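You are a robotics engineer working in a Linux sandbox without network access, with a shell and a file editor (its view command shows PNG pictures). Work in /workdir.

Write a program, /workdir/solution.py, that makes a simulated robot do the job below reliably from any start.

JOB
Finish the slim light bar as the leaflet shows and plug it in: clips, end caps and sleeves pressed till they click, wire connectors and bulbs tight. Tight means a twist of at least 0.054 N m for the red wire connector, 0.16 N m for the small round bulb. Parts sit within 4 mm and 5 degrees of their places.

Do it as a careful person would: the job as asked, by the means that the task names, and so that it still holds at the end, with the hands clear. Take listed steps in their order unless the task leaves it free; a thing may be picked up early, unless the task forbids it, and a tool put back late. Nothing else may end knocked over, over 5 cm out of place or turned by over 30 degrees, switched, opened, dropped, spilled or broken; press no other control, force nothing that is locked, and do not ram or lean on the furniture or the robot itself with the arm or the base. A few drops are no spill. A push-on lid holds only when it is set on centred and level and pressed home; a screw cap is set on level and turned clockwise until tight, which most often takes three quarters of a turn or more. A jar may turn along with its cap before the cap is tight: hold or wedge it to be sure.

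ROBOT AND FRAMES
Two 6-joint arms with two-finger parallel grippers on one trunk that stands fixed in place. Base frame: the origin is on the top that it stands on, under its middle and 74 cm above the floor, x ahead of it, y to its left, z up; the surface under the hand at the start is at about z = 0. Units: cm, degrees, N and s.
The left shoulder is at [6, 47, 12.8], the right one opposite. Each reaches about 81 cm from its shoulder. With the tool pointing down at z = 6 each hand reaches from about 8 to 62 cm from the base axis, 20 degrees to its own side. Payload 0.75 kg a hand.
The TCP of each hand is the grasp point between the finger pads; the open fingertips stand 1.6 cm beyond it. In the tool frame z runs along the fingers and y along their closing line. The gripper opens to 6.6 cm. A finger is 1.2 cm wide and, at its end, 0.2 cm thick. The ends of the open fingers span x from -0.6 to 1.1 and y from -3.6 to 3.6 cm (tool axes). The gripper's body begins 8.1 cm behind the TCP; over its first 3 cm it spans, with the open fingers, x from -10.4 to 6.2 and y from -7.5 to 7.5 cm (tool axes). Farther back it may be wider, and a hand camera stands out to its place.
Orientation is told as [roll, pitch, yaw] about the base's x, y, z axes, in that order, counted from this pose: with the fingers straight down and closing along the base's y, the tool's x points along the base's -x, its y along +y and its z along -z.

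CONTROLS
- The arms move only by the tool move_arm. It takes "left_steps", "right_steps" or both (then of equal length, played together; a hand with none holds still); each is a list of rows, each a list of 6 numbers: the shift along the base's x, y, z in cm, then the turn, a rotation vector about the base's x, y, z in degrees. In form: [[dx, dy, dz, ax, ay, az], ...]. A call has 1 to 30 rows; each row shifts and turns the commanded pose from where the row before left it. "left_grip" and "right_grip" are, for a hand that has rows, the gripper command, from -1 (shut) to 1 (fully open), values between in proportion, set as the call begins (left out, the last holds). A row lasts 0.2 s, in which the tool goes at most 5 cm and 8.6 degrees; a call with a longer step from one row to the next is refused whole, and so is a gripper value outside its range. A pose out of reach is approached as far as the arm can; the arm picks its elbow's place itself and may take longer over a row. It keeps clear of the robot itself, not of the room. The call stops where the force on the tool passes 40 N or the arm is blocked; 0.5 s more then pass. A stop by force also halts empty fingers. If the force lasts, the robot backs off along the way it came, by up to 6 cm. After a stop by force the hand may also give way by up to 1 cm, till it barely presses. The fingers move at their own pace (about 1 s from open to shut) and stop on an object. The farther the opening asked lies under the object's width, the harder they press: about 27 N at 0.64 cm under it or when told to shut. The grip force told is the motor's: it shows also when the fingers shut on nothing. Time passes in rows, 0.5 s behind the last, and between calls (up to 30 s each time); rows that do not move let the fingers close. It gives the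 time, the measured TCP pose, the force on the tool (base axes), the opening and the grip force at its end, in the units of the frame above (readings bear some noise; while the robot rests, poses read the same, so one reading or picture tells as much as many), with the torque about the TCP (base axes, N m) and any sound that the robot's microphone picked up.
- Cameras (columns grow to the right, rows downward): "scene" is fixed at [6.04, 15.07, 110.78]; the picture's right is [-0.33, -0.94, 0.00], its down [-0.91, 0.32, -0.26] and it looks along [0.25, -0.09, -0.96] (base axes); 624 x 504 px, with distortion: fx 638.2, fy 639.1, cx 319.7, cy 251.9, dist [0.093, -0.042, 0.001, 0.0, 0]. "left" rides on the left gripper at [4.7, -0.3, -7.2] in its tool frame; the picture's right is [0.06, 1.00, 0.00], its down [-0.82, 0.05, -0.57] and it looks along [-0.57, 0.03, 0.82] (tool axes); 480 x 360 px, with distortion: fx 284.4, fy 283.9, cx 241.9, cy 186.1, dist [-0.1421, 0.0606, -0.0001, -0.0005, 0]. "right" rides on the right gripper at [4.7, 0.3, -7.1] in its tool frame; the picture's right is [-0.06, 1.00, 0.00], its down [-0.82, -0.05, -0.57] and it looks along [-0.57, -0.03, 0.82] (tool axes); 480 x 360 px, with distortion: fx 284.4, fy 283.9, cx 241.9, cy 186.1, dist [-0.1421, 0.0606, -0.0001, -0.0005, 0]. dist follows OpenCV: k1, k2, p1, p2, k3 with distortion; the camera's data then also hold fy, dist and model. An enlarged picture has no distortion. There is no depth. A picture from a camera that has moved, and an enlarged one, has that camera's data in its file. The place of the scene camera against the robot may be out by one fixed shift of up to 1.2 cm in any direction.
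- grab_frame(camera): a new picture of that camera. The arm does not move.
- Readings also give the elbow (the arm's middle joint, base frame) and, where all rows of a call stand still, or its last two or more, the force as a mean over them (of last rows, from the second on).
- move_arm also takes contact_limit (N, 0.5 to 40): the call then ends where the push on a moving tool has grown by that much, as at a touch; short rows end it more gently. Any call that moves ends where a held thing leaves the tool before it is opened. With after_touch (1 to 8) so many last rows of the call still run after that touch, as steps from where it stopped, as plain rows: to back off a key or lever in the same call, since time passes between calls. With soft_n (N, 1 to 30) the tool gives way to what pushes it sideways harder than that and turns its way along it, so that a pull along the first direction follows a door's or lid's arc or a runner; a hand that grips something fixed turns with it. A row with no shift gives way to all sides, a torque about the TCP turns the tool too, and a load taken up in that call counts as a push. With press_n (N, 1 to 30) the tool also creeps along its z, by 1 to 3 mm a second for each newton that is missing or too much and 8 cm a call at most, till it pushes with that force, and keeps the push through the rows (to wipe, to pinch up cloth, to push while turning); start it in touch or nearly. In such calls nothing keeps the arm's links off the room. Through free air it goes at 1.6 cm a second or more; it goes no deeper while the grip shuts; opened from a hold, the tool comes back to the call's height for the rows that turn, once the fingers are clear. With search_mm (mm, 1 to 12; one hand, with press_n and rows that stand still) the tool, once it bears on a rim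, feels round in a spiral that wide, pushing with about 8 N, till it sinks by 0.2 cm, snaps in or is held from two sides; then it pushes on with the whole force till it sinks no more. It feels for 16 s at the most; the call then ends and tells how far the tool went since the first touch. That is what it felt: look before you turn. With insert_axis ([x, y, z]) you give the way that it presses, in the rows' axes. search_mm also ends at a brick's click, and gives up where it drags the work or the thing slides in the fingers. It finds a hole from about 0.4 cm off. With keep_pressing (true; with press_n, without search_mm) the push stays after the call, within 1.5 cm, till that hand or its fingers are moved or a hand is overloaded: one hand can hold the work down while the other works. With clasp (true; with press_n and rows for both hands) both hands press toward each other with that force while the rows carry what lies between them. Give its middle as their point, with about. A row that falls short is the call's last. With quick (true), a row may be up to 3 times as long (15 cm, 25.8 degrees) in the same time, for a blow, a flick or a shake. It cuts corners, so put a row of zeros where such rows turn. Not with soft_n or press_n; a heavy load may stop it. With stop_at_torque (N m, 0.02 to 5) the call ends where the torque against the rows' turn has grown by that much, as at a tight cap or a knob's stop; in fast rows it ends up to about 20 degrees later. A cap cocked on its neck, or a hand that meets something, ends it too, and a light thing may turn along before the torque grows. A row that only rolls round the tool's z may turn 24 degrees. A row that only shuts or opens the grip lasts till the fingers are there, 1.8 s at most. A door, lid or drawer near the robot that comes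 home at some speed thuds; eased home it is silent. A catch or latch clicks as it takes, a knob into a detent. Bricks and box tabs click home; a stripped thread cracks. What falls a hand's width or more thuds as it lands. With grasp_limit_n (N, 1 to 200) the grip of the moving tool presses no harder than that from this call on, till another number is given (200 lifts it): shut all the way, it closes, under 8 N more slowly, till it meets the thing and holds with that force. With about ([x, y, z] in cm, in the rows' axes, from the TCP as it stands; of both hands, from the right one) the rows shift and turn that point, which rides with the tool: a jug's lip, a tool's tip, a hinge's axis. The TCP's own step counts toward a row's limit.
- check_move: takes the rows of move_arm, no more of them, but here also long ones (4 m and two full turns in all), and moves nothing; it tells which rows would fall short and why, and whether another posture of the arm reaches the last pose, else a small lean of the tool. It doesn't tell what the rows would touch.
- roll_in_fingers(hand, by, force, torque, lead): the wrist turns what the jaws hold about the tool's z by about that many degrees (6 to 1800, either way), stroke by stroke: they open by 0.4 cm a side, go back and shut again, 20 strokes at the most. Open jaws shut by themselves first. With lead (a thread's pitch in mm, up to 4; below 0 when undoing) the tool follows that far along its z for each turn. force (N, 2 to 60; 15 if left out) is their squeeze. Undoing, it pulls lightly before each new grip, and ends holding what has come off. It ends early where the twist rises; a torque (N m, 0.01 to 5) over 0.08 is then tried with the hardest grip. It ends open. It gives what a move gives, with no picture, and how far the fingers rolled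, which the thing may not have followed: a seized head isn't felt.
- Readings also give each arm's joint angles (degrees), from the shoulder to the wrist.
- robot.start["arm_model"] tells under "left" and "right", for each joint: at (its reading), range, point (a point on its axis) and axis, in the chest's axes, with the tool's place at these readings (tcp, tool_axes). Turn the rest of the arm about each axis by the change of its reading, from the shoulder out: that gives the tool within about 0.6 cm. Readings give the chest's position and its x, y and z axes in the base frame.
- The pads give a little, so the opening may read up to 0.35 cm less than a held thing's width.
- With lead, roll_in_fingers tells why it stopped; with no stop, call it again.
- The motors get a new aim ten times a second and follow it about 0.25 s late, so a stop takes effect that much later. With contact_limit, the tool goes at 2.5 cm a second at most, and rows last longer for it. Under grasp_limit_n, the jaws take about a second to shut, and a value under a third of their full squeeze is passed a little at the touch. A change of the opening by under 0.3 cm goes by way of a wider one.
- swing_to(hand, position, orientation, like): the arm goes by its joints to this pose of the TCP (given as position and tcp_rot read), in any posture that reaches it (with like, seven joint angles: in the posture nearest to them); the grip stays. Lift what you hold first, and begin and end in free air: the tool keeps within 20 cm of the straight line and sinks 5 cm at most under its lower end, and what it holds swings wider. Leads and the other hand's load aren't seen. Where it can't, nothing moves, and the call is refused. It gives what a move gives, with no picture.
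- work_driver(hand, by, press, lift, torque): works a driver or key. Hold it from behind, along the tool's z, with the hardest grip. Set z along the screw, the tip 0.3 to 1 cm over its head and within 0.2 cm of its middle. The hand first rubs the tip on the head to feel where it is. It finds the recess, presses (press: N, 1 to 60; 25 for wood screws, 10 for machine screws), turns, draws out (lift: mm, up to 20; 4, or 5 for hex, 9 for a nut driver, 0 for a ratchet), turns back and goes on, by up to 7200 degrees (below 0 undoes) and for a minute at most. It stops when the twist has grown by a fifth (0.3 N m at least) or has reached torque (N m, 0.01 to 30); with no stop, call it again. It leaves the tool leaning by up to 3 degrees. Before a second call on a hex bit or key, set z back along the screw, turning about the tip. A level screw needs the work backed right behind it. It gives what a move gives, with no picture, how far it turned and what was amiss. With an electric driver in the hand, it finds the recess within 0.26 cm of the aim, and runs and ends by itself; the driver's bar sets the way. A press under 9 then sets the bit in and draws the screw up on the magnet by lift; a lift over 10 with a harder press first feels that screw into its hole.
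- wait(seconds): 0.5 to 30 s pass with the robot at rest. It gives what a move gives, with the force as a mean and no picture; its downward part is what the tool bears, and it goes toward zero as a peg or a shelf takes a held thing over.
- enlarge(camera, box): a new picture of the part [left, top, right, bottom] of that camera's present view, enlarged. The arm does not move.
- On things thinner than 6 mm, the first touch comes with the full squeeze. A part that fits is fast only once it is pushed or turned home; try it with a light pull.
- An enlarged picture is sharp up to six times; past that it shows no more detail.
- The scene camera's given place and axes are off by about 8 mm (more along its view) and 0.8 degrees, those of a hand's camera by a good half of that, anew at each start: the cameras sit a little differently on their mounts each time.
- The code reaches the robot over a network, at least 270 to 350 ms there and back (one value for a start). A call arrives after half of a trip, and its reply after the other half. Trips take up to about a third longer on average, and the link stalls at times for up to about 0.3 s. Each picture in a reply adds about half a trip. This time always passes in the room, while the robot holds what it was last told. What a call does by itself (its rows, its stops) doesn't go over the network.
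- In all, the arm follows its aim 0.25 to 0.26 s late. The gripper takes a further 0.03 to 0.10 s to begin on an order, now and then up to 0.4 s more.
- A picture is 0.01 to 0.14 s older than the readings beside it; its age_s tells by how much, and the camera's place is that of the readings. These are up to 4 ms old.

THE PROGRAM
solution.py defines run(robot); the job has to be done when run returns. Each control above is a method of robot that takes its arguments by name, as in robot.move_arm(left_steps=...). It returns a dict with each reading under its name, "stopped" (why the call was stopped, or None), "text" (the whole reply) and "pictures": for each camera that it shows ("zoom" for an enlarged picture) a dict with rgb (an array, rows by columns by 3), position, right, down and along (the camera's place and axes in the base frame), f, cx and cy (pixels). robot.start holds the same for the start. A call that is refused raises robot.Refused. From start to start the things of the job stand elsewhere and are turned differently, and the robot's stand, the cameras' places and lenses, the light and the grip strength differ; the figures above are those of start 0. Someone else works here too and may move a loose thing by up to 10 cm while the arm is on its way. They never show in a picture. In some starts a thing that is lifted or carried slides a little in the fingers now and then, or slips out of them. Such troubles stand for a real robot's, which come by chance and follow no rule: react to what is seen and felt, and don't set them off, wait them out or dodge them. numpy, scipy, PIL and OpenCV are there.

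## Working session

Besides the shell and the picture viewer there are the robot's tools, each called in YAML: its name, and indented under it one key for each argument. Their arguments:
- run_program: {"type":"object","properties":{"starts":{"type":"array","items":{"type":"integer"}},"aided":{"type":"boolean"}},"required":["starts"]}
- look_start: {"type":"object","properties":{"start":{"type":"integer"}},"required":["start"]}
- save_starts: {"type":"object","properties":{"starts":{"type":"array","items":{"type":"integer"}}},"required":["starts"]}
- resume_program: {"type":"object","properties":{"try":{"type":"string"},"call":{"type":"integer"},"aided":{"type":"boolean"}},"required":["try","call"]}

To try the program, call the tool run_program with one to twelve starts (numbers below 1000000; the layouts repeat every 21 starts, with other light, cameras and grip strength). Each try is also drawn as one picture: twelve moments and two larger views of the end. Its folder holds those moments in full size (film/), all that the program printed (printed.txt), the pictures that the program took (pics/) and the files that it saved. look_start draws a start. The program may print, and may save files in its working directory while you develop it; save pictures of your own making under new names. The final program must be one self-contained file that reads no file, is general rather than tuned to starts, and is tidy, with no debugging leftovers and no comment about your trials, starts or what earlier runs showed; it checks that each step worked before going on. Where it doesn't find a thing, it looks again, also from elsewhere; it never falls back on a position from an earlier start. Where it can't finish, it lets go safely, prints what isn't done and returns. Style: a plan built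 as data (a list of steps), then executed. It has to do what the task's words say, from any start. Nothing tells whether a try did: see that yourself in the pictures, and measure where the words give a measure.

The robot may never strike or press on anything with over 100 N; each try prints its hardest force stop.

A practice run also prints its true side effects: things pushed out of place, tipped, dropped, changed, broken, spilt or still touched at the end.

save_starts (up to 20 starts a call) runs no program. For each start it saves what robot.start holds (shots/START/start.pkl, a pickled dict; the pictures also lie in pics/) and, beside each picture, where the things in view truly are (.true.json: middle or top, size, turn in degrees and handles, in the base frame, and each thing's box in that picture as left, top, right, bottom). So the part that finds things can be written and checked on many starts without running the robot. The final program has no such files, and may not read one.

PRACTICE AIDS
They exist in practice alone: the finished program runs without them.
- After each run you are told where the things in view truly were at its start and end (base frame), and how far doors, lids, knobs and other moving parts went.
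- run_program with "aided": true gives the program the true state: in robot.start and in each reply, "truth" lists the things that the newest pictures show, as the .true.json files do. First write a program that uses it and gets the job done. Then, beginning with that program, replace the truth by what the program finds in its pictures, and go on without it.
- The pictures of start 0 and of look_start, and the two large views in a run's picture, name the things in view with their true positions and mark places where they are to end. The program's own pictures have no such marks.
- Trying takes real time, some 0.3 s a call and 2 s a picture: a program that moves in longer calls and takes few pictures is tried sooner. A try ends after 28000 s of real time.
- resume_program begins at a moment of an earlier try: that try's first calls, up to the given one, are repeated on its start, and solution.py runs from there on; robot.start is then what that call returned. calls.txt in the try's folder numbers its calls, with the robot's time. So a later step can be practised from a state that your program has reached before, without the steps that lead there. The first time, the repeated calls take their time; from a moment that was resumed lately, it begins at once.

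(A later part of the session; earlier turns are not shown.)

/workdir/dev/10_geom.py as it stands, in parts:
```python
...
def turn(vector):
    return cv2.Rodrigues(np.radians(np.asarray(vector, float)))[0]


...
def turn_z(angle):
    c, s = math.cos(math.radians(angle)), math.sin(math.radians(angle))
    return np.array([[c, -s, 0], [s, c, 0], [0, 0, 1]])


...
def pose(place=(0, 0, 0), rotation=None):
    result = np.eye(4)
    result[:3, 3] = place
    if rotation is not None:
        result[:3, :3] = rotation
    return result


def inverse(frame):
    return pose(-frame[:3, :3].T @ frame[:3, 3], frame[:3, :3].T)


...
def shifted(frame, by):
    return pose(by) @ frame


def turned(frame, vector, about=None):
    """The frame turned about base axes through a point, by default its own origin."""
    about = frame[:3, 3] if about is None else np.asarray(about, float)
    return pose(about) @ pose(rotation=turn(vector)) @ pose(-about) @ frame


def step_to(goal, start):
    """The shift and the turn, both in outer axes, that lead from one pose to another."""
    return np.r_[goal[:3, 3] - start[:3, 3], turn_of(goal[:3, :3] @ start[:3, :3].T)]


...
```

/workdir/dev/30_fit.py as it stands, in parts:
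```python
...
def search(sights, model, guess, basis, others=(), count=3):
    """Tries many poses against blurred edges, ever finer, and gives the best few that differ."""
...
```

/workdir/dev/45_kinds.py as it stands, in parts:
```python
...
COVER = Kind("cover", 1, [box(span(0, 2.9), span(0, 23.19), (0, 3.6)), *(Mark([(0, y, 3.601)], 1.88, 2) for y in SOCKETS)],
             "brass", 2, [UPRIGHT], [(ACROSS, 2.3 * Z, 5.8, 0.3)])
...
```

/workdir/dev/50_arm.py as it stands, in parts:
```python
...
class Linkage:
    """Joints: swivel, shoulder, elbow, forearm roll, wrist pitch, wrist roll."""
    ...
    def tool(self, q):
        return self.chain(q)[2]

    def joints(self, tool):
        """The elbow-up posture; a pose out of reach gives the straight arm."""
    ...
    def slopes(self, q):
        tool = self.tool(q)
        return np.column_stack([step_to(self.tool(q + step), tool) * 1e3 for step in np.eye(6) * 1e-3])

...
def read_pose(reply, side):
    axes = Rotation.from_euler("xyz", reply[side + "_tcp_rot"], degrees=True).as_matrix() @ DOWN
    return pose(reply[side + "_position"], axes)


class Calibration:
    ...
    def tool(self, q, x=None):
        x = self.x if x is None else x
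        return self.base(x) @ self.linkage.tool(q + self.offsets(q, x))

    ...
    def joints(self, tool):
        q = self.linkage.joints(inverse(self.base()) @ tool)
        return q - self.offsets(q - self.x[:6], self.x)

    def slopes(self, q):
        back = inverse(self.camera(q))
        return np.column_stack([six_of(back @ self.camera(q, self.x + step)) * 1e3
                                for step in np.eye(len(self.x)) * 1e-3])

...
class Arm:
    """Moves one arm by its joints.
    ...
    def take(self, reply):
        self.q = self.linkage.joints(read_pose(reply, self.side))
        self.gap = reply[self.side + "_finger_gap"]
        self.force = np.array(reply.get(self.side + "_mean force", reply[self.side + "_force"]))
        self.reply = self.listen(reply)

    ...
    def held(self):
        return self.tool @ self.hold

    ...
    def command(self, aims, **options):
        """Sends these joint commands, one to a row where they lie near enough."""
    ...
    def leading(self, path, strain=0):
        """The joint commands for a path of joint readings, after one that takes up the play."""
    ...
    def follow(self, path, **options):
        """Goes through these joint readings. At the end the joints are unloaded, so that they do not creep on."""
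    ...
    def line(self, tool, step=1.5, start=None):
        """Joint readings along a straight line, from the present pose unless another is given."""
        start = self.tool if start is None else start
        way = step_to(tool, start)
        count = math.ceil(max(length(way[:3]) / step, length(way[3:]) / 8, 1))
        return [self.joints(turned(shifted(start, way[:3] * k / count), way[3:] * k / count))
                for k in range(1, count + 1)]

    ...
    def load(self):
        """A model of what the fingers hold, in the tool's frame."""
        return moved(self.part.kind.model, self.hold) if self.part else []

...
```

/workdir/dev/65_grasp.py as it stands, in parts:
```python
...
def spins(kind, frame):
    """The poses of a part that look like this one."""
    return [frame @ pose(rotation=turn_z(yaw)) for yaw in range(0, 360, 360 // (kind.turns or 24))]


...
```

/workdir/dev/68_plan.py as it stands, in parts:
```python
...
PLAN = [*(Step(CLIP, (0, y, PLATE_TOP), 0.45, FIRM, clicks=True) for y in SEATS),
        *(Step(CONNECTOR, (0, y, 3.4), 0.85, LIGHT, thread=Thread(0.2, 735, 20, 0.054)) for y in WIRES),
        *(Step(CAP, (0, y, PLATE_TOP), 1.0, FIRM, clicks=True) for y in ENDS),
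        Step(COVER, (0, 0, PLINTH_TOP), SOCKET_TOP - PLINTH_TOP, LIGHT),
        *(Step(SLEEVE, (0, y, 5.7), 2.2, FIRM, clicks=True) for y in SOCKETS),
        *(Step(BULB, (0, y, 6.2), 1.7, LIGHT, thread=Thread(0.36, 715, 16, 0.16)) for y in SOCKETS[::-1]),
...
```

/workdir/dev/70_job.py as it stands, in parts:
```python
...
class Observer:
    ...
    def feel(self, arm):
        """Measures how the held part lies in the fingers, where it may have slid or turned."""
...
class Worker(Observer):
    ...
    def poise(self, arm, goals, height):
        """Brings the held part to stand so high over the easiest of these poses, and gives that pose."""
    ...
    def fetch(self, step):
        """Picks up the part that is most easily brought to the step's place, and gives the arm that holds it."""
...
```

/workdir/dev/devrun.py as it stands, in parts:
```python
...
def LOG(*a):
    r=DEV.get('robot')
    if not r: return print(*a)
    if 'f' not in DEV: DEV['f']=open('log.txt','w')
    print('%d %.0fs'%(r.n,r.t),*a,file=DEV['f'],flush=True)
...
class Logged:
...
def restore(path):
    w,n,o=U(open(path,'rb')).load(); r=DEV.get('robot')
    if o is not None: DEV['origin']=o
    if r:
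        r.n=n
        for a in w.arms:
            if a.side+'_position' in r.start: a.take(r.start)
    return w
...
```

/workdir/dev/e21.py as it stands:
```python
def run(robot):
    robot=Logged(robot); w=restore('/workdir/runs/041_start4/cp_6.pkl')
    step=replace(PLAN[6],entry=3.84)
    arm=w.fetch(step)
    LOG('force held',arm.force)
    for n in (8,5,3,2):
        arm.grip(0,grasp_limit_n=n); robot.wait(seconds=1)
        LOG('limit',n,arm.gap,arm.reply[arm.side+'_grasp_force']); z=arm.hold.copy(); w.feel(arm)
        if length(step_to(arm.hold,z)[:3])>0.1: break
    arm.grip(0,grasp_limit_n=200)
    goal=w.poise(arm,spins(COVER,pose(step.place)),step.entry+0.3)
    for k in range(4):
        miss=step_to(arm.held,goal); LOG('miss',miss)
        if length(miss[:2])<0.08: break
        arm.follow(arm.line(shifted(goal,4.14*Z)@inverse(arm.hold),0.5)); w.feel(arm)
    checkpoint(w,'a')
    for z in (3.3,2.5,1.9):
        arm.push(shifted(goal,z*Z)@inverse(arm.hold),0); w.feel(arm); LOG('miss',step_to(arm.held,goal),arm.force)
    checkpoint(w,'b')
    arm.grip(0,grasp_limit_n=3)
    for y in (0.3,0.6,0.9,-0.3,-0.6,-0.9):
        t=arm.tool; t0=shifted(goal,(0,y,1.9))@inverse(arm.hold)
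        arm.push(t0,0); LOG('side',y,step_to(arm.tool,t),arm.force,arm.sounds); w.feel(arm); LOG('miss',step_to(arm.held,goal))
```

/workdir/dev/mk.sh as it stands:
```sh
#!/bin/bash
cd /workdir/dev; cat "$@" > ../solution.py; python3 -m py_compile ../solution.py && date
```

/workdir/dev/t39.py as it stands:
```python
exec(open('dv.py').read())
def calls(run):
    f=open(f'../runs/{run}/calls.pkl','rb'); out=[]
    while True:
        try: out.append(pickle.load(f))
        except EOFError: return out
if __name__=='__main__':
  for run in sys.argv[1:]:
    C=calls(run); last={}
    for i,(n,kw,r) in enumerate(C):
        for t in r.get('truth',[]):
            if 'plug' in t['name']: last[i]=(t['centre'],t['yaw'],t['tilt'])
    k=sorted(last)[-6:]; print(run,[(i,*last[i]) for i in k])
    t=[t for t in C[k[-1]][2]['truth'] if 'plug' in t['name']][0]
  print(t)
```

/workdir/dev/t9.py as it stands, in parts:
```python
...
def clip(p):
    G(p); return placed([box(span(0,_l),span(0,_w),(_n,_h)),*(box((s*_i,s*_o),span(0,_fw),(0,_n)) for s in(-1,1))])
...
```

```bash
cd /workdir/dev; cat > t41.py <<'EOF'
exec(open('t39.py').read().split("if __name__")[0])
for run in sys.argv[1:]:
    C=calls(run); last={}
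    print(run)
    for i,(n,kw,r) in enumerate(C):
        if r.get('heard'): print('   ',i,r['heard'])
        for t in r.get('truth',[]):
            if 'cap' in t['name'] and 3.9<t['centre'][2]<4.6 and abs(t['centre'][0]-35.8)<6:
                key=t['centre'][1]>0; v=(tuple(t['centre']),t['yaw'],t['tilt'])
                if last.get(key)!=v: print(i,n,v)
                last[key]=v
EOF
python3 t41.py 043_start4 041_start4 | head -70; python3 - <<'EOF'
exec(open('t39.py').read().split("if __name__")[0])
C=calls('043_start4'); print([t for t in C[-1][2]['truth'] if 'cover' in t['name'] or 'cap' in t['name']])
EOF
```

```text
043_start4
0 start ((35.8, 22.6, 4.1), -90.0, 0)
0 start ((35.8, -25.7, 4.1), -90.0, 0)
    39 pop
39 move_arm ((35.8, -25.7, 4.1), -92.0, 0)
    44 pop
44 move_arm ((35.8, 22.7, 4.1), -90.0, 0)
46 move_arm ((35.7, 22.8, 4.3), -90.0, 8)
48 move_arm ((35.7, 22.9, 4.3), -90.0, 11)
50 move_arm ((35.8, 22.6, 4.2), -92.0, 0)
50 move_arm ((35.8, -25.7, 4.1), -90.0, 0)
041_start4
    51 snap
    97 snap
238 move_arm ((35.8, 22.6, 4.3), -90.0, 0)
    240 snap
240 move_arm ((35.8, 22.6, 4.1), -90.0, 0)
266 move_arm ((35.8, -25.6, 4.3), -90.0, 1)
    268 snap
268 move_arm ((35.8, -25.7, 4.1), -90.0, 1)
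270 move_arm ((35.8, -25.7, 4.1), -90.0, 0)
    307 pop
    309 pop
309 move_arm ((35.8, 22.7, 4.1), -90.0, 0)
    311 snap
    319 snap
319 move_arm ((35.8, 22.6, 4.1), -90.0, 0)
    333 pop
    345 snap
    346 pop
357 move_arm ((35.7, 22.6, 4.1), -90.0, 0)
    358 snap
358 move_arm ((35.8, 22.6, 4.1), -90.0, 0)
[{'name': 'brass cover', 'centre': [35.6, -1.7, 5.3], 'size': [46.4, 5.8, 3.6], 'yaw': -90.0, 'tilt': 0, 'foot_top_z': [3.4, 7.2]}, {'name': 'black end cap', 'centre': [35.8, 22.6, 4.2], 'size': [1.6, 5.8, 3.6], 'yaw': -92.0, 'tilt': 0, 'foot_top_z': [2.5, 6.0]}, {'name': 'black end cap', 'centre': [35.8, -25.7, 4.1], 'size': [1.6, 5.8, 3.6], 'yaw': -90.0, 'tilt': 0, 'foot_top_z': [2.3, 5.9]}]
```

```bash
cd /workdir/dev; ls; cat dv.py; cat > t42.py <<'EOF'
exec(open('t39.py').read().split("if __name__")[0])
def series(run,side):
    C=calls(run); st=C[0][2]; L=Linkage(st['arm_model'][side],np.array(st['chest position']))
    D=np.eye(4); sh=np.zeros(3); R=np.eye(3); out=[]
    for i,(n,kw,r) in enumerate(C[1:],1):
        if n!='move_arm': continue
        rows=kw.get(side+'_steps')
        if not rows: continue
        if r['stopped']: break
        hist=[]
        for row in rows:
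            sh=sh+row[:3]; R=turn(row[3:])@R; hist.append((sh.copy(),R.copy()))
        q=L.joints(read_pose(r,side))
        F=np.array(r.get(side+'_mean force',r[side+'_force'])); T=np.array(r[side+'_ft_torque'])
        J=L.slopes(q); tau=np.degrees(F@J[:3])/100+T@J[3:]
        out.append(dict(i=i,q=q,tau=tau,hist=hist,F=F,kw=kw,r=r))
    return L,read_pose(st,side),out
if __name__=='__main__':
  np.set_printoptions(precision=3)
  for run in sys.argv[1:]:
   for side in ('left','right'):
    L,P0,S=series(run,side)
    def cmd(x,h): return L.joints(pose(P0[:3,3]+x[:3]+h[0],h[1]@turn(x[3:6])@P0[:3,:3]))
    def feats(q):
        a=np.radians([q[1]+11.31,q[1]+q[2],q[3],q[4]]); (u,f,ro,p),(_,fu,rou,pu)=np.sin(a),np.cos(a)
        return u,f,f*ro*p,-fu*p-f*rou*pu
    def res(x):
        out=[]
        for s in S:
            u,f,a,b=feats(s['q']); sag=np.array([0,x[12]*u+x[13]*f+x[17]*b,x[14]*f+x[18]*b,x[15]*a,x[16]*b,0])
            out.append(cmd(x,s['hist'][-1])-s['q']-sag+x[6:12]*s['tau'])
        return np.array(out)
    x0=np.r_[np.zeros(6),Arm.GIVE,-1.1,-.68,-.34,2,1,0,0]
    x=least_squares(lambda x:res(x).ravel(),x0,loss='soft_l1',f_scale=0.1).x
    r=res(x); print(run,side,len(S),x,'\n   mad',1.48*np.median(np.abs(r),0),'tau sd',np.std([s['tau'] for s in S],0))
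EOF
time python3 t42.py 041_start16 041_start1
```

```text
00_head.py
10_geom.py
20_solids.py
30_fit.py
40_models.py
45_kinds.py
50_arm.py
55_bar.py
60_table.py
65_grasp.py
68_plan.py
70_job.py
a.log
b.log
ba.py
base0.py
chk_all.pkl
devrun.py
ds.py
ds0.pkl
ds1.pkl
ds11.pkl
ds15.pkl
ds16.pkl
ds19.pkl
ds5.pkl
ds6.pkl
ds9.pkl
dv.py
e1.py
e10.py
e11.py
e12.py
e13.py
e14.py
e15.py
e16.py
e17.py
e18.py
e19.py
e2.py
e20.py
e21.py
e3.py
e4.py
e5.py
e6.py
e7.py
e8.py
e9.py
ed.py
fit_bulb.pkl
fit_cap.pkl
fit_clip.pkl
fit_connector.pkl
fit_cover.pkl
fit_plug.pkl
fit_sleeve.pkl
full.py
hd.py
hd_conn.pkl
hits.pkl
kin0.py
lag.pkl
mk.sh
o1.txt
o2.txt
old_70_job.txt
p10.py
p8.py
p9.py
plot.py
res.py
sh.py
t.py
t1.py
t10.py
t11.py
t12.py
t13.py
t14.py
t15.py
t16.py
t17.py
t18.py
t19.py
t2.py
t20.py
t21.py
t22.py
t23.py
t24.py
t25.py
t26.py
t27.py
t28.py
t29.py
t3.py
t30.py
t31.py
t32.py
t33.py
t34.py
t35.py
t36.py
t37.py
t38.py
t39.py
t4.py
t40.py
t41.py
t5.py
t6.py
t7.py
t8.py
t9.py
tri.py
import os,glob,pickle,time,json,sys
os.environ['OMP_NUM_THREADS']='1';os.environ['OPENBLAS_NUM_THREADS']='1'
for _f in sorted(glob.glob('/workdir/dev/[0-9][0-9]_*.py')): exec(compile(open(_f).read(),_f,'exec'))
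exec(compile(open("/workdir/dev/devrun.py").read(),"devrun.py","exec"))
from PIL import Image
np.set_printoptions(precision=2, suppress=True, linewidth=200)
def rpy(a): return Rotation.from_euler('xyz',a,degrees=True).as_matrix()@DOWN
def overlay(pic,items,scale=2,gamma=0.8):
    im=(255*(pic.rgb/255)**gamma).astype(np.uint8); im=cv2.resize(im,None,fx=scale,fy=scale,interpolation=cv2.INTER_CUBIC)
    for model,T,col in items:
        o=Outline(pic,model,T,spacing=3)
        for u,v in pic.project(carry(T,o.points)): cv2.circle(im,(int(((u+.5)*scale-.5)*16),int(((v+.5)*scale-.5)*16)),14,col,-1,cv2.LINE_AA,4)
    return im
def sheet(ims,cols,out='/workdir/pics/a.png',labels=None):
    h=max(i.shape[0] for i in ims);w=max(i.shape[1] for i in ims); rows=(len(ims)+cols-1)//cols
    W=np.zeros((h*rows,w*cols,3),np.uint8)
    for k,i in enumerate(ims):
        i=np.ascontiguousarray(i.astype(np.uint8))
        if labels: cv2.putText(i,str(labels[k]),(4,16),0,0.5,(255,255,0),1,cv2.LINE_AA)
        W[k//cols*h:k//cols*h+i.shape[0],k%cols*w:k%cols*w+i.shape[1]]=i
    Image.fromarray(W).save(out)
041_start16 left 213 [ -0.184   4.076   4.749  -9.913  15.037 -26.926   0.043   0.09    0.047   0.06    0.014   4.298  -0.942  -0.426  -0.583   0.751   0.044   0.158  -0.062] 
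   mad [0.097 0.431 0.278 0.124 0.319 0.33 ] tau sd [0.314 1.571 2.33  0.166 1.399 0.06 ]
041_start16 right 292 [-0.279 -0.044  0.465  0.575 -0.709  0.289  0.041  0.06   0.031  0.278  0.042  3.735 -0.989 -0.865 -0.325  0.418 -0.08   0.145 -0.283] 
   mad [0.115 0.31  0.212 0.146 0.226 0.308] tau sd [0.423 1.391 2.196 0.181 1.306 0.058]
041_start1 left 171 [-0.138  0.177  1.189 -1.297 -0.56  -0.041  0.031  0.049  0.036  0.046  0.016  3.041 -0.944 -0.781 -0.402  0.42   0.21   0.225  0.015] 
   mad [0.068 0.196 0.183 0.097 0.168 0.219] tau sd [0.343 1.412 2.364 0.148 1.318 0.055]
041_start1 right 336 [-0.18  -0.122  0.544  0.462 -0.759 -0.071  0.052  0.045  0.057  0.256  0.011  3.759 -0.92  -0.866 -0.296  0.146  0.162  0.096 -0.072] 
   mad [0.082 0.266 0.254 0.144 0.213 0.316] tau sd [0.378 1.256 2.226 0.175 1.302 0.076]
real	0m30.545s
user	0m30.297s
sys	0m0.090s
```

```bash
cd /workdir/dev; cat > t43.py <<'EOF'
exec(open('t42.py').read().split("if __name__")[0])
np.set_printoptions(precision=3)
def data(run,side):
    L,P0,S=series(run,side)
    log=open(f'../runs/{run}/log.txt').read().split('\n'); fol={int(l.split()[0]) for l in log if ' follow ' in l}
    out=[]
    for a,b in zip(S,S[1:]):
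        if b['i'] in fol: out.append((a['q'],b['q'],[a['hist'][-1]]+b['hist'],b))
    return L,P0,out
def feats(q):
    a=np.radians([q[...,1]+11.31,q[...,1]+q[...,2],q[...,3],q[...,4]]); (u,f,ro,p),(_,fu,rou,pu)=np.sin(a),np.cos(a)
    return u,f,f*ro*p,-fu*p-f*rou*pu
def prep(L,P0,out,x):
    N=12; Cs=[]
    for q0,q1,h,b in out:
        h=h[-N:] if len(h)>=N else [h[0]]*(N-len(h))+h
        Cs.append([L.joints(pose(P0[:3,3]+x[:3]+s,R@turn(x[3:6])@P0[:3,:3])) for s,R in h])
    return np.array(Cs)
if __name__=='__main__':
  for run in sys.argv[1:]:
   for side in ('left','right'):
    L,P0,out=data(run,side); Q0=np.array([o[0] for o in out]); Q1=np.array([o[1] for o in out]); long=np.array([len(o[2])>12 for o in out])
    x0=np.array([-0.15,0,0.8,0,-0.7,0]); C0=prep(L,P0,out,x0); dC=np.stack([(prep(L,P0,out,x0+e*0.01)-C0)/0.01 for e in np.eye(6)],-1)
    def res(x):
        C=C0+dC@x[:6]; u,f,a,b=feats(Q1); z=0*u
        sag=np.c_[z,x[6]*u+x[7]*f,x[8]*f,x[9]*a,x[10]*b,z]; play=np.c_[x[11]+z,x[12]+x[13]*u,x[14]+z,x[15]+z,x[16]+z,x[17]+z]
        q=np.where(long[:,None],C[:,0]-sag-np.sign(C[:,1]-C[:,0])*3,Q0)
        for k in range(C.shape[1]): q=np.clip(q,C[:,k]-sag-play,C[:,k]-sag+play)
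        return Q1-q
    p0=np.r_[np.zeros(6),-1.1,-.68,-.34,2,1,.13,.76,.63,.39,.1,.17,.22]
    x=least_squares(lambda x:np.r_[res(x).ravel(),0.02*(x-p0)],p0,loss='soft_l1',f_scale=0.1).x
    r=res(x); print(run,side,len(out),x0+x[:6],x[6:11],x[11:],'\n   mad',1.48*np.median(np.abs(r),0),'short',1.48*np.median(np.abs(r[~long]),0), 'rms',np.sqrt((r.clip(-1,1)**2).mean(0)))
    pickle.dump((r,Q0,Q1,long,[o[3]['i'] for o in out]),open(f'r_{run}_{side}.pkl','wb'))
EOF
time python3 t43.py 041_start16 041_start1 041_start7
```

```text
Traceback (most recent call last):
  File "/workdir/dev/t43.py", line 1, in <module>
    exec(open('t42.py').read().split("if __name__")[0])
    ~~~~^^^^^^^^^^^^^^^^^^^^^^^^^^^^^^^^^^^^^^^^^^^^^^^
  File "<string>", line 1
    exec(open('t39.py').read().split("
                                     ^
SyntaxError: unterminated string literal (detected at line 1)

real	0m0.062s
user	0m0.040s
sys	0m0.013s
```

```bash
cd /workdir/dev; cat > lib.py <<'EOF'
exec(open('dv.py').read())
def calls(run):
    f=open(f'../runs/{run}/calls.pkl','rb'); out=[]
    while True:
        try: out.append(pickle.load(f))
        except EOFError: return out
EOF
sed -n '/^def series/,/return L,read_pose/p' t42.py >> lib.py; sed -i '1s/.*/exec(open("lib.py").read())/' t43.py; time python3 t43.py 041_start16 041_start1 041_start7
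```

```text
041_start16 left 98 [  0.613  -0.753   0.86   -5.052  13.164 -23.562] [-3.694  3.11  -4.851  0.501  2.085] [ 5.265  7.276  6.772  9.609 11.788 15.655 20.262] 
   mad [0.43  1.69  3.788 0.405 6.457 1.655] short [0.191 1.369 3.454 0.214 5.29  0.495] rms [0.681 0.806 0.913 0.642 0.931 0.754]
041_start16 right 137 [-0.258 -0.039  0.463  0.551 -0.716  0.292] [-1.089 -0.868 -0.379  0.6   -0.183] [0.137 0.791 0.553 0.367 0.088 0.155 0.197] 
   mad [0.113 0.215 0.233 0.124 0.221 0.23 ] short [0.102 0.236 0.238 0.118 0.207 0.224] rms [0.151 0.242 0.293 0.217 0.249 0.271]
041_start1 left 85 [-0.139  0.181  1.201 -1.283 -0.564 -0.067] [-1.05  -0.826 -0.423  0.573  0.208] [0.153 0.852 0.519 0.467 0.106 0.137 0.184] 
   mad [0.082 0.179 0.179 0.1   0.132 0.17 ] short [0.075 0.164 0.179 0.096 0.133 0.181] rms [0.107 0.183 0.228 0.122 0.166 0.187]
041_start1 right 143 [-0.17  -0.109  0.525  0.469 -0.764 -0.067] [-1.063 -0.848 -0.391  0.415  0.229] [0.173 0.874 0.589 0.42  0.108 0.227 0.147] 
   mad [0.069 0.163 0.218 0.123 0.214 0.258] short [0.061 0.166 0.219 0.117 0.211 0.227] rms [0.147 0.166 0.291 0.14  0.223 0.257]
041_start7 left 147 [ 0.117 -0.054  0.597 -0.596 -0.906 -0.052] [-1.038 -0.769 -0.385  0.155  0.017] [0.126 0.683 0.712 0.433 0.102 0.26  0.037] 
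   mad [0.114 0.187 0.226 0.116 0.211 0.209] short [0.104 0.167 0.233 0.114 0.21  0.185] rms [0.156 0.203 0.256 0.136 0.221 0.243]
041_start7 right 77 [-0.135 -0.142  1.103  1.018 -0.858  0.055] [-0.86  -0.941 -0.386  0.65  -0.208] [0.12  0.791 0.643 0.472 0.023 0.237 0.185] 
   mad [0.096 0.163 0.232 0.1   0.221 0.181] short [0.084 0.164 0.225 0.081 0.201 0.172] rms [0.13  0.175 0.267 0.109 0.213 0.182]
real	0m6.341s
user	0m6.238s
sys	0m0.078s
```

```bash
cd /workdir/dev; cat > t44.py <<'EOF'
exec(open("lib.py").read())
np.set_printoptions(precision=2)
for name in ('041_start16_right','041_start1_right','041_start1_left','041_start7_left'):
    r,Q0,Q1,long,idx=pickle.load(open(f'r_{name}.pkl','rb'))
    near=np.abs(Q1[1:]-Q1[:-1]).max(1)<3
    a,b=r[:-1][near].clip(-.8,.8),r[1:][near].clip(-.8,.8)
    print(name,near.sum(),'sd',b.std(0),'corr',np.array([np.corrcoef(a[:,j],b[:,j])[0,1] for j in range(6)]))
r,Q0,Q1,long,idx=pickle.load(open('r_041_start1_right.pkl','rb'))
for k in range(20,75): print(idx[k],'q',Q1[k],'dq',(Q1-Q0)[k],'r',r[k])
EOF
python3 t44.py
```

```text
041_start16_right 42 sd [0.07 0.22 0.28 0.13 0.26 0.21] corr [0.15 0.18 0.51 0.47 0.51 0.47]
041_start1_right 47 sd [0.11 0.16 0.22 0.11 0.18 0.23] corr [0.62 0.39 0.54 0.36 0.58 0.57]
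041_start1_left 21 sd [0.08 0.14 0.19 0.09 0.16 0.16] corr [ 0.12  0.43  0.32  0.13  0.03 -0.06]
041_start7_left 46 sd [0.11 0.15 0.23 0.12 0.21 0.2 ] corr [0.57 0.5  0.63 0.4  0.61 0.24]
172 q [  61.91   47.71   48.7   -14.01   78.52 -105.13] dq [-0.03 -1.27 -3.07  0.15  4.23 -1.28] r [-0.03 -0.08  0.12 -0.06 -0.03 -0.13]
175 q [45.83 17.21 95.38  8.59 78.01 24.68] dq [ -2.64  -2.62  15.15   3.88 -10.07  20.01] r [-0.1  -0.18  0.12  0.16 -0.14 -0.29]
177 q [45.53 18.71 96.11  8.86 76.82 24.14] dq [-0.3   1.5   0.73  0.27 -1.18 -0.54] r [-0.06 -0.34  0.45  0.09 -0.34 -0.2 ]
179 q [45.52 19.75 96.09  8.84 76.07 23.8 ] dq [-0.01  1.04 -0.02 -0.02 -0.76 -0.34] r [ 0.05 -0.16 -0.01 -0.02  0.01 -0.19]
190 q [44.57 19.49 91.26  8.87 81.16 23.94] dq [-0.66 -1.1  -6.03 -0.38  7.34  0.64] r [ 0.05 -0.09 -0.06  0.03  0.02 -0.17]
192 q [  49.58    8.11  104.99    1.27   65.1  -150.65] dq [  0.71  -0.42   2.96  -0.99  -4.01 -16.74] r [ 0.14 -0.05 -0.06 -0.14  0.11 -0.17]
194 q [  49.57    9.32  107.12    1.29   61.75 -150.34] dq [-0.01  1.21  2.13  0.02 -3.35  0.31] r [-0.04 -0.14  0.24 -0.02 -0.15 -0.37]
196 q [  49.77   11.99  109.19    1.24   57.05 -150.2 ] dq [ 0.2   2.67  2.07 -0.05 -4.7   0.14] r [-0.01 -0.08  0.   -0.07  0.07 -0.34]
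202 q [  49.66   12.25  109.6     1.41   56.42 -150.22] dq [-0.27 -0.27  0.2   0.11 -0.19 -0.83] r [-0.26 -0.17  0.17  0.11 -0.17 -0.3 ]
208 q [  49.92   12.35  109.59    1.18   56.2  -149.73] dq [-0.01 -0.02 -0.04  0.07 -0.07 -0.85] r [-0.01 -0.02 -0.04 -0.06 -0.07  0.1 ]
215 q [ 49.99   9.13 105.92   1.04  63.74  20.23] dq [-0.03 -3.32 -3.65  0.01  7.16  0.08] r [-0.03 -0.1   0.17  0.01 -0.18 -0.11]
217 q [  8.84 -41.59 122.43   0.76  97.1    4.33] dq [-41.15 -50.72  16.5   -0.29  33.36 -15.9 ] r [ 0.11  0.2   0.07 -0.07 -0.27  0.25]
247 q [ -36.58   11.    114.49   43.01   69.46 -127.68] dq [-0.02 -0.02  0.01 -0.09 -0.04  0.02] r [-0.02 -0.02  0.01 -0.08 -0.04 -0.01]
249 q [ -31.27   15.34  118.04   46.85   61.32 -130.09] dq [ 5.32  4.34  3.56  3.85 -8.14 -2.41] r [-0.    0.13  0.   -0.09  0.07 -0.11]
251 q [ -30.69   15.9   118.28   47.19   60.23 -130.27] dq [ 0.57  0.56  0.23  0.34 -1.09 -0.18] r [ 0.01  0.2   0.04 -0.06 -0.01  0.1 ]
252 q [ -28.24   18.16  119.21   49.47   56.67 -132.02] dq [ 2.45  2.26  0.93  2.28 -3.56 -1.75] r [-0.02  0.18 -0.04 -0.18  0.07 -0.07]
254 q [ -28.27   14.12  118.1    47.75   60.   -127.66] dq [-0.03 -4.02 -1.12 -1.93  3.53  4.39] r [-0.03  0.08  0.01  0.1  -0.01 -0.33]
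257 q [ -1.86  -4.81 141.57  61.71  62.03  44.99] dq [ 3.45  1.32  5.36  4.04 -3.33 17.08] r [-0.23  0.02  0.09 -0.06  0.2  -0.22]
259 q [ -1.56  -2.55 142.33  62.87  60.06  42.09] dq [ 0.31  2.27  0.75  1.16 -1.97 -2.91] r [-0.31  0.36  0.07  0.04  0.12 -0.33]
261 q [ -1.4   -1.27 142.71  63.44  59.13  40.58] dq [ 0.16  1.28  0.39  0.57 -0.93 -1.5 ] r [-0.3   0.33  0.03 -0.14  0.29 -0.15]
280 q [ -8.25  -3.27 141.9   58.19  63.82  40.09] dq [-7.13 -4.64 -1.82 -7.38  7.08  3.45] r [-0.09  0.11 -0.08 -0.11 -0.01 -0.3 ]
282 q [ 71.62  28.78  68.55   1.49  80.04 -23.61] dq [ 2.91  1.83 -0.19 -2.09 -2.52 -2.54] r [ 0.07 -0.35  0.44 -0.03 -0.27  0.25]
284 q [ 71.71  31.52  74.61   1.37  71.6  -23.61] dq [ 0.09  2.75  6.07 -0.12 -8.45  0.01] r [ 0.03 -0.3   0.47 -0.01 -0.17 -0.14]
286 q [ 71.83  32.28  74.12   1.04  71.52 -23.18] dq [ 0.12  0.76 -0.49 -0.33 -0.08  0.42] r [ 0.03 -0.05  0.14 -0.08 -0.08 -0.06]
287 q [ 71.85  33.51  76.24   1.1   68.08 -23.14] dq [ 0.02  1.23  2.12  0.06 -3.44  0.04] r [ 0.02 -0.17  0.35  0.06 -0.19 -0.12]
289 q [ 71.87  32.3   73.77   0.98  72.48 -23.01] dq [-0.02 -1.18 -2.52 -0.02  4.46  0.04] r [-0.02  0.38  0.41 -0.03 -0.01  0.04]
291 q [ 59.01  24.4   73.93   1.58  79.83 -35.75] dq [-12.86  -7.9    0.17   0.6    7.35 -12.73] r [ 0.    0.44  0.48  0.04 -0.3  -0.04]
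293 q [ 58.91  24.39  75.48   1.64  78.21 -35.51] dq [-0.1  -0.01  1.54  0.06 -1.62  0.24] r [ 0.05 -0.01  0.47 -0.03 -0.27  0.09]
295 q [ 58.7   24.68  76.29   1.9   77.29 -35.8 ] dq [-0.2   0.28  0.81  0.26 -0.91 -0.29] r [-0.06  0.22  0.27  0.08  0.07  0.08]
320 q [ 58.86  24.52  80.44   1.47  71.5  -35.64] dq [-0.12 -2.85 -3.99 -0.14  6.41  0.11] r [-0.09 -0.03 -0.1  -0.14  0.14  0.08]
321 q [12.97 21.49 86.07  5.24 90.    7.89] dq [-45.89  -3.04   5.63   3.76  18.5   43.53] r [-0.08 -0.13  0.14  0.05  0.03 -0.16]
323 q [13.09 22.34 95.04  5.36 80.29  7.38] dq [ 0.12  0.86  8.97  0.12 -9.71 -0.51] r [-0.13 -0.06  0.24  0.05 -0.06 -0.34]
325 q [13.27 22.71 95.61  5.51 79.21  7.72] dq [ 0.18  0.37  0.58  0.15 -1.08  0.33] r [-0.09  0.09  0.05  0.15 -0.1  -0.24]
326 q [13.58 23.57 99.06  5.48 75.03  7.53] dq [ 0.32  0.85  3.45 -0.03 -4.17 -0.19] r [-0.02  0.14 -0.19  0.01  0.23 -0.1 ]
328 q [13.64 20.82 97.28  5.39 79.52  8.3 ] dq [ 0.06 -2.75 -1.75 -0.09  4.46  0.77] r [ 0.06 -0.    0.07  0.04 -0.19  0.1 ]
331 q [  69.58   46.74   39.79   -7.22   73.51 -158.66] dq [ 26.78  15.06 -21.91  -6.27 -10.85 -79.63] r [ 0.02 -0.24  1.04 -0.09 -0.84  0.29]
333 q [  69.81   45.56   43.68   -7.54   70.25 -158.3 ] dq [ 0.23 -1.18  3.89 -0.32 -3.26  0.36] r [-0.   -0.25  0.74 -0.02 -0.47 -0.02]
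335 q [  69.91   45.2    46.57   -7.85   67.38 -157.6 ] dq [ 0.11 -0.36  2.89 -0.31 -2.87  0.71] r [ 0.    0.11  0.62 -0.07 -0.6   0.1 ]
354 q [  70.44   40.32   52.01   -7.68   66.62 -156.74] dq [ 0.57 -4.87  1.29  0.21  3.65  0.1 ] r [ 0.01 -0.31  0.74  0.02 -0.29  0.2 ]
356 q [37.99 17.3  88.73  0.79 71.91  3.84] dq [-11.02  -7.    14.47   3.03  -1.04  53.37] r [-0.05  0.07 -0.15  0.03  0.13  0.03]
358 q [37.85 20.84 94.61  0.85 62.4   3.46] dq [-0.13  3.54  5.88  0.06 -9.51 -0.38] r [-0.04 -0.02  0.08  0.04  0.02 -0.08]
360 q [37.86 21.51 95.05  0.73 61.28  4.01] dq [ 0.01  0.68  0.44 -0.13 -1.12  0.55] r [ 0.01  0.    0.33 -0.13 -0.25  0.24]
361 q [37.81 23.48 96.16  0.86 58.01  3.65] dq [-0.05  1.97  1.11  0.14 -3.28 -0.36] r [-0.02  0.01  0.11  0.02 -0.15  0.2 ]
363 q [37.85 20.93 94.1   0.6  62.62  3.77] dq [ 0.   -2.53 -2.06 -0.14  4.6   0.02] r [ 0.   -0.13  0.26 -0.15 -0.26  0.14]
365 q [62.13 35.29 57.    0.67 85.3  13.17] dq [ 24.28  14.36 -37.1    0.06  22.67   9.4 ] r [ 0.06 -0.21  0.35 -0.09 -0.15  0.2 ]
367 q [62.1  36.15 58.74  0.97 83.04 12.68] dq [-0.03  0.86  1.74  0.31 -2.25 -0.49] r [-0.03  0.27  0.05  0.15 -0.1  -0.12]
369 q [62.1  36.18 60.01  0.68 81.4  12.99] dq [ 0.    0.02  1.27 -0.3  -1.64  0.31] r [-0.    0.22 -0.12 -0.03 -0.13 -0.06]
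390 q [61.93 34.87 58.98  1.19 83.22 12.68] dq [ 0.02 -1.42 -5.33 -0.04  6.66  0.06] r [ 0.02  0.01 -0.01 -0.11 -0.1   0.06]
391 q [ 28.21   9.37 100.89   0.87  67.71  -5.92] dq [-33.72 -25.5   41.91  -0.32 -15.51 -18.59] r [-0.04 -0.06  0.18 -0.13 -0.21  0.23]
393 q [ 28.1   13.43 105.87   0.97  58.47  -6.31] dq [-0.11  4.06  4.98  0.11 -9.24 -0.39] r [-0.05  0.11 -0.21 -0.05  0.2   0.07]
395 q [ 28.11  14.19 106.25   0.95  57.53  -5.99] dq [ 0.02  0.75  0.38 -0.03 -0.94  0.32] r [ 0.02  0.13 -0.26 -0.03  0.26  0.18]
396 q [ 28.05  16.29 108.11   0.77  53.45  -6.3 ] dq [-0.06  2.1   1.85 -0.17 -4.07 -0.31] r [-0.06  0.03  0.01 -0.17  0.02  0.09]
398 q [ 28.04  13.5  106.06   1.2   58.34  -6.59] dq [ 0.01 -2.8  -2.01  0.18  4.84 -0.01] r [ 0.01  0.04  0.05  0.17 -0.18 -0.08]
400 q [54.76 14.54 90.74  1.02 72.42  5.45] dq [ 26.72   1.04 -15.32  -0.18  14.08  12.04] r [-0.13 -0.13  0.15  0.14  0.05 -0.02]
402 q [54.77 15.63 91.93  1.04 70.23  5.51] dq [ 0.01  1.1   1.19  0.02 -2.19  0.07] r [-0.15  0.    0.04  0.11 -0.07  0.28]
```

```bash
cd /workdir/dev; cat > t45.py <<'EOF'
exec(open("lib.py").read())
np.set_printoptions(precision=3)
for name in ('041_start16_right','041_start1_right','041_start1_left','041_start7_left','041_start7_right'):
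    run,side=name.rsplit('_',1)
    r,Q0,Q1,long,idx=pickle.load(open(f'r_{name}.pkl','rb'))
    st=calls(run)[0][2]; L=Linkage(st['arm_model'][side],np.array(st['chest position']))
    log={int(l.split()[0]):l for l in open(f'../runs/{run}/log.txt') if ' follow ' in l}
    E=[];M=[]
    for k in range(len(r)):
        m=re.search(r'follow \[(.*?)\]',log[idx[k]])
        R=turn_z(-Q1[k][0])
        if m and len(m[1].split())==6 and not long[k]:
            e=L.slopes(Q1[k])@r[k]; m=np.array(m[1].split(),float)
            E.append(np.r_[R@e[:3],R@e[3:]]); M.append(np.r_[R@m[:3],R@m[3:]])
    E,M=np.array(E),np.array(M)
    print(name,len(E),'model',1.48*np.median(np.abs(E),0),np.sqrt((E**2).mean(0)),'\n      actual',1.48*np.median(np.abs(M),0),np.sqrt((M**2).mean(0)))
EOF
python3 t45.py; python3 - <<'EOF'
exec(open("/workdir/dev/lib.py").read().replace("dv.py","/workdir/dev/dv.py").replace("../runs","/workdir/runs"))
C=calls('041_start1'); print(C[300][2]); print(C[300][1])
EOF
```

```text
041_start16_right 107 model [0.08  0.072 0.105 0.105 0.183 0.188] [0.093 0.088 0.169 0.119 0.226 0.191] 
      actual [0.087 0.053 0.118 0.138 0.217 0.207] [0.096 0.071 0.164 0.226 0.239 0.218]
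041_start1_right 112 model [0.084 0.051 0.081 0.114 0.18  0.177] [0.078 0.06  0.122 0.111 0.184 0.176] 
      actual [0.065 0.06  0.133 0.146 0.2   0.207] [0.07  0.059 0.156 0.209 0.213 0.198]
041_start1_left 55 model [0.086 0.055 0.085 0.07  0.196 0.113] [0.074 0.05  0.106 0.081 0.197 0.135] 
      actual [0.067 0.06  0.089 0.109 0.183 0.148] [0.079 0.053 0.11  0.126 0.197 0.171]
041_start7_left 110 model [0.076 0.073 0.108 0.096 0.166 0.156] [0.087 0.081 0.101 0.1   0.18  0.155] 
      actual [0.094 0.055 0.104 0.101 0.2   0.163] [0.082 0.057 0.103 0.098 0.216 0.161]
041_start7_right 52 model [0.071 0.064 0.113 0.085 0.142 0.156] [0.084 0.065 0.116 0.109 0.178 0.15 ] 
      actual [0.067 0.054 0.118 0.111 0.219 0.133] [0.099 0.054 0.136 0.141 0.252 0.161]
{'stopped': None, 'taken': '', 'truth': [{'name': 'brass cover', 'centre': [30.7, -6.5, 8.6], 'size': [46.4, 5.8, 3.6], 'yaw': -90.0, 'tilt': 1, 'foot_top_z': [6.7, 10.6]}, {'name': 'yellow cord clip', 'centre': [30.8, -27.7, 3.3], 'size': [1.4, 2.4, 1.9], 'yaw': 90.0, 'tilt': 0, 'foot_top_z': [2.3, 4.2]}, {'name': 'red wire connector', 'centre': [30.8, 5.0, 4.2], 'size': [1.4, 1.4, 2.4], 'yaw': -39.0, 'tilt': 0, 'foot_top_z': [3.0, 5.4]}, {'name': 'black end cap', 'centre': [30.8, 17.7, 4.1], 'size': [1.6, 5.8, 3.6], 'yaw': -90.0, 'tilt': 0, 'foot_top_z': [2.3, 5.9]}, {'name': 'red wire connector', 'centre': [30.8, -18.0, 4.2], 'size': [1.4, 1.4, 2.4], 'yaw': -70.0, 'tilt': 0, 'foot_top_z': [3.0, 5.4]}, {'name': 'black end cap', 'centre': [30.8, -30.6, 4.1], 'size': [1.6, 5.8, 3.6], 'yaw': -90.0, 'tilt': 0, 'foot_top_z': [2.3, 5.9]}, {'name': 'brass sleeve', 'centre': [40.8, -11.9, 2.0], 'size': [5.0, 5.0, 2.2], 'yaw': -90.0, 'tilt': 0, 'foot_top_z': [0.9, 3.2]}, {'name': 'small round bulb', 'centre': [53.4, 22.1, 4.0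], 'size': [5.2, 5.2, 7.9], 'yaw': -179.0, 'tilt': 0, 'foot_top_z': [0.0, 7.9]}, {'name': 'brass sleeve', 'centre': [40.8, -20.2, 2.0], 'size': [5.0, 5.0, 2.2], 'yaw': -90.0, 'tilt': 0, 'foot_top_z': [0.9, 3.2]}, {'name': 'small round bulb', 'centre': [34.8, 24.3, 3.1], 'size': [5.2, 5.2, 7.9], 'yaw': -102.0, 'tilt': 72, 'foot_top_z': [-1.6, 7.8]}, {'name': 'brass sleeve', 'centre': [40.8, -28.5, 2.0], 'size': [5.0, 5.0, 2.2], 'yaw': -90.0, 'tilt': 0, 'foot_top_z': [0.9, 3.2]}, {'name': 'small round bulb', 'centre': [44.6, 4.6, 4.9], 'size': [5.2, 5.2, 7.9], 'yaw': -70.0, 'tilt': 0, 'foot_top_z': [0.9, 8.8]}, {'name': 'brass sleeve', 'centre': [40.8, -36.8, 2.0], 'size': [5.0, 5.0, 2.2], 'yaw': -90.0, 'tilt': 0, 'foot_top_z': [0.9, 3.2]}, {'name': 'small round bulb', 'centre': [40.8, -4.3, 4.9], 'size': [5.2, 5.2, 7.9], 'yaw': -90.0, 'tilt': 0, 'foot_top_z': [0.9, 8.8]}, {'name': 'light bar plug', 'centre': [18.6, -37.9, 1.7], 'size': [2.3, 1.5, 5.0], 'yaw': -180.0, 'tilt': 90, 'foot_top_z': [0.9, 2.4]}, {'name': 'light bar kit board', 'centre': [31.3, -8.5, 1.2], 'size': [76.0, 30.0, 2.3], 'yaw': -90.0, 'tilt': 0, 'foot_top_z': [0.0, 2.3]}]}
{'camera': 'right'}
```

```bash
cd /workdir/dev; cat > e22.py <<'EOF'
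def run(robot):
    robot=Logged(robot); w=restore('/workdir/runs/041_start4/cp_6.pkl')
    step=replace(PLAN[6],entry=4.2)
    arm=w.fetch(step)
    goal=w.poise(arm,spins(COVER,pose(step.place)),step.entry+0.3)
    cal=copy.deepcopy(arm.calibration); hold=arm.hold.copy()
    def Q(z,off=0): return cal.joints(shifted(goal,z*Z)@inverse(hold))+off
    last=[arm.q]
    def go(path,unload=True):
        q=arm.q; arm.q=last[0]; aims=arm.leading(path); arm.q=q; end=path[-1]; last[0]=end
        arm.command(aims+aims[-1:]*2+([end+arm.sag(end)] if unload else []))
    def look(z,tag):
        rd=step_to(cal.tool(arm.q)@hold,shifted(goal,z*Z)); w.feel(arm)
        LOG('RES',tag,z,step_to(arm.tool@hold,shifted(goal,z*Z)),'reading',rd)
    off=np.array([0.5,0,0,0.4,0,0.6])
    for k in range(5):
        go([Q(5.6,off)]); go([Q(5.3,off/2),Q(5.0),Q(4.75),Q(4.5)]); look(4.5,'rep')
    for unload in (True,False,True):
        go([Q(6.5,off),Q(8.5,off)]); go([Q(8.2,off/2),Q(7.9),Q(7.7)],unload); look(7.7,unload)
        for z in (6.9,6.1,5.3,4.5):
            go([Q(z+d) for d in (0.6,0.4,0.2,0)],unload); look(z,unload)
        if not unload: robot.wait(seconds=3); arm.take(robot.wait(seconds=1)); look(4.5,'crept')
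EOF
./mk.sh [0-9]*.py devrun.py e22.py
```

```text
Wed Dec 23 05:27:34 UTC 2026
```

resume_program:
  try: "041_start4"
  call: 273
  aided: true

```text
start 4: the program ran to its end; ended at 751 s after 66 calls; force stops 0; side effects: vb cover is still touched; picture: runs/044_start4/film.png
truly, at the start (base frame, cm): brass cover middle [25.8, -1.5, 2.7], turned -90.0 degrees; yellow cord clip middle [16.2, 32.8, 1.0], turned -11.0 degrees; red wire connector middle [8.6, 14.9, 1.2], turned -116.0 degrees; black end cap middle [36.5, 44.4, 1.8], turned -88.0 degrees; yellow cord clip middle [33.6, 33.8, 1.9], turned -152.0 degrees; black end cap middle [52.0, -42.5, 1.8], turned -86.0 degrees; brass sleeve middle [47.8, -6.8, 2.0], turned -3.0 degrees; small round bulb middle [45.8, 25.6, 4.9], turned -90.0 degrees; brass sleeve middle [45.8, -15.2, 2.0], turned -90.0 degrees; small round bulb middle [60.9, 38.5, 4.0], turned 52.0 degrees; brass sleeve middle [45.8, -23.5, 2.0], turned -90.0 degrees; small round bulb middle [63.8, 23.1, 4.0], turned 41.0 degrees; brass sleeve middle [45.8, -31.8, 2.0], turned -90.0 degrees; small round bulb middle [45.4, 13.7, 4.9], turned 159.0 degrees; light bar plug middle [23.6, -32.9, 1.7], turned 180.0 degrees; slim light bar middle [35.8, -5.9, 4.4], turned -90.0 degrees
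truly, at the end (base frame, cm): brass cover middle [35.7, -1.5, 7.6], turned -90.0 degrees; black end cap middle [35.8, 22.6, 4.1], turned -90.0 degrees; yellow cord clip middle [35.8, -22.7, 3.3], turned -90.0 degrees; red wire connector middle [35.8, 10.0, 4.2], turned -13.0 degrees; black end cap middle [35.8, -25.7, 4.1], turned -90.0 degrees; brass sleeve middle [47.8, -6.8, 2.0], turned -3.0 degrees; small round bulb middle [45.8, 25.6, 4.9], turned -90.0 degrees; brass sleeve middle [45.8, -15.2, 2.0], turned -90.0 degrees; small round bulb middle [60.9, 38.5, 4.0], turned 52.0 degrees; brass sleeve middle [45.8, -23.5, 2.0], turned -90.0 degrees; small round bulb middle [63.8, 23.1, 4.0], turned 41.0 degrees; brass sleeve middle [45.8, -31.8, 2.0], turned -90.0 degrees; small round bulb middle [45.4, 13.7, 4.9], turned 159.0 degrees; light bar plug middle [23.6, -32.9, 1.7], turned 180.0 degrees; light bar kit board middle [36.3, -3.5, 1.2], turned -90.0 degrees; slim light bar middle [35.8, -5.9, 4.4], turned -90.0 degrees
```

```bash
cd /workdir/runs/044_start4; grep -E "RES|pop" log.txt | cut -c1-200; cat printed.txt | tail
```

```text
291 671s RES rep 4.5 [-0.01  0.07 -0.18  0.11  0.04 -0.1 ] reading [-0.02  0.07 -0.14  0.1   0.03 -0.05]
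294 676s RES rep 4.5 [-0.02  0.11  0.18  0.22 -0.05 -0.17] reading [-0.03  0.09  0.21  0.2  -0.07 -0.15]
297 681s RES rep 4.5 [-0.15  0.06 -0.17  0.04  0.15  0.02] reading [-0.18  0.04 -0.16 -0.    0.13  0.06]
300 686s RES rep 4.5 [ 0.15  0.26  0.31  0.62 -0.37 -0.05] reading [ 0.14  0.25  0.33  0.59 -0.37 -0.06]
303 692s RES rep 4.5 [-0.    0.16  0.15  0.38 -0.07 -0.12] reading [-0.03  0.15  0.17  0.4  -0.07 -0.15]
306 697s RES True 7.7 [ 0.19  0.17  0.67  0.84 -0.52 -0.14] reading [ 0.15  0.19  0.7   0.89 -0.47 -0.15]
308 700s RES True 6.9 [ 0.1   0.1   0.41  0.56 -0.29 -0.11] reading [ 0.09  0.1   0.43  0.59 -0.27 -0.12]
310 703s RES True 6.1 [ 0.04  0.07  0.15  0.41 -0.2  -0.09] reading [ 0.02  0.06  0.13  0.39 -0.17 -0.09]
312 706s RES True 5.3 [-0.02  0.03  0.06  0.3  -0.03 -0.09] reading [-0.06  0.02  0.07  0.3   0.03 -0.07]
314 709s RES True 4.5 [ 0.02  0.04  0.24  0.31 -0.14 -0.05] reading [ 0.02  0.04  0.27  0.29 -0.17 -0.05]
317 714s RES False 7.7 [ 0.07  0.3   1.1   0.93 -0.54 -0.02] reading [ 0.02  0.29  1.13  0.89 -0.47  0.03]
319 717s RES False 6.9 [ 0.01  0.18  0.18  0.47 -0.23 -0.04] reading [-0.01  0.16  0.19  0.4  -0.17 -0.02]
321 720s RES False 6.1 [ 0.01  0.19  0.36  0.51 -0.3  -0.04] reading [ 0.01  0.21  0.36  0.49 -0.27  0.  ]
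323 723s RES False 5.3 [-0.04  0.13 -0.12  0.4  -0.11 -0.05] reading [-0.05  0.13 -0.12  0.4  -0.07 -0.06]
325 726s RES False 4.5 [-0.1  -0.06 -0.37 -0.03  0.04 -0.  ] reading [-0.1  -0.06 -0.35 -0.    0.03 -0.04]
328 732s RES crept 4.5 [-0.15 -0.08 -0.51 -0.19  0.15 -0.01] reading [-0.17 -0.09 -0.48 -0.2   0.14 -0.04]
331 737s RES True 7.7 [ 0.03  0.2   0.04  0.23 -0.22 -0.31] reading [ 0.01  0.19  0.04  0.2  -0.17 -0.34]
333 741s RES True 6.9 [ 0.08  0.26 -0.1   0.28 -0.24 -0.32] reading [ 0.06  0.28 -0.09  0.3  -0.17 -0.32]
335 744s RES True 6.1 [ 0.02  0.16 -0.25  0.14 -0.19 -0.32] reading [ 0.02  0.17 -0.22  0.1  -0.17 -0.29]
337 747s RES True 5.3 [-0.    0.12 -0.05  0.09 -0.1  -0.32] reading [-0.03  0.12 -0.06 -0.   -0.07 -0.27]
339 750s RES True 4.5 [-0.1   0.02 -0.52 -0.02  0.23 -0.34] reading [-0.11  0.01 -0.52 -0.1   0.23 -0.34]
```

```bash
cd /workdir/dev; cat > e23.py <<'EOF'
def run(robot):
    robot=Logged(robot); w=restore('/workdir/runs/041_start4/cp_6.pkl')
    step=replace(PLAN[6],entry=4.2)
    arm=w.fetch(step)
    goal=w.poise(arm,spins(COVER,pose(step.place)),step.entry+0.3)
    def T(z): return shifted(goal,z*Z)@inverse(arm.hold)
    def stride(z,unload,rate,holds,pace):
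        path=arm.line(T(z),pace); aims,end=arm.leading(path),path[-1]
        arm.command(aims+aims[-1:]*holds+([end+arm.sag(end)] if unload else []))
        miss = step_to(arm.linkage.tool(end + rate * np.clip(arm.q - end, -1, 1)), arm.linkage.tool(end))
        arm.aim = turned(shifted(arm.aim, miss[:3]), miss[3:])
        return step_to(arm.tool,T(z))
    for rep in range(3):
      for name,(unload,rate,holds,size,pace) in dict(A=(0,1,0,0.3,0.3),B=(1,0.6,2,0.3,0.3),C=(1,0,2,0.6,0.25),D=(0,0.6,0,0.6,0.3),E=(0,0.6,0,0.15,0.3),F=(0,0.6,0,0.3,0.1)).items():
        arm.follow(arm.line(T(9.3))); arm.follow(arm.line(T(8.6),0.5)); out=[]
        while arm.held[2,3]-goal[2,3]>4.9+size and len(out)<16:
            out.append(stride(arm.held[2,3]-goal[2,3]-size,unload,rate*arm.LEARNING/0.6,holds,pace))
        out=np.array(out); LOG('RES',name,len(out),'rms',np.sqrt((out**2).mean(0)),'y',out[:,1],'z',out[:,2])
EOF
./mk.sh [0-9]*.py devrun.py e23.py
```

```text
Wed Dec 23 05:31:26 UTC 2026
```

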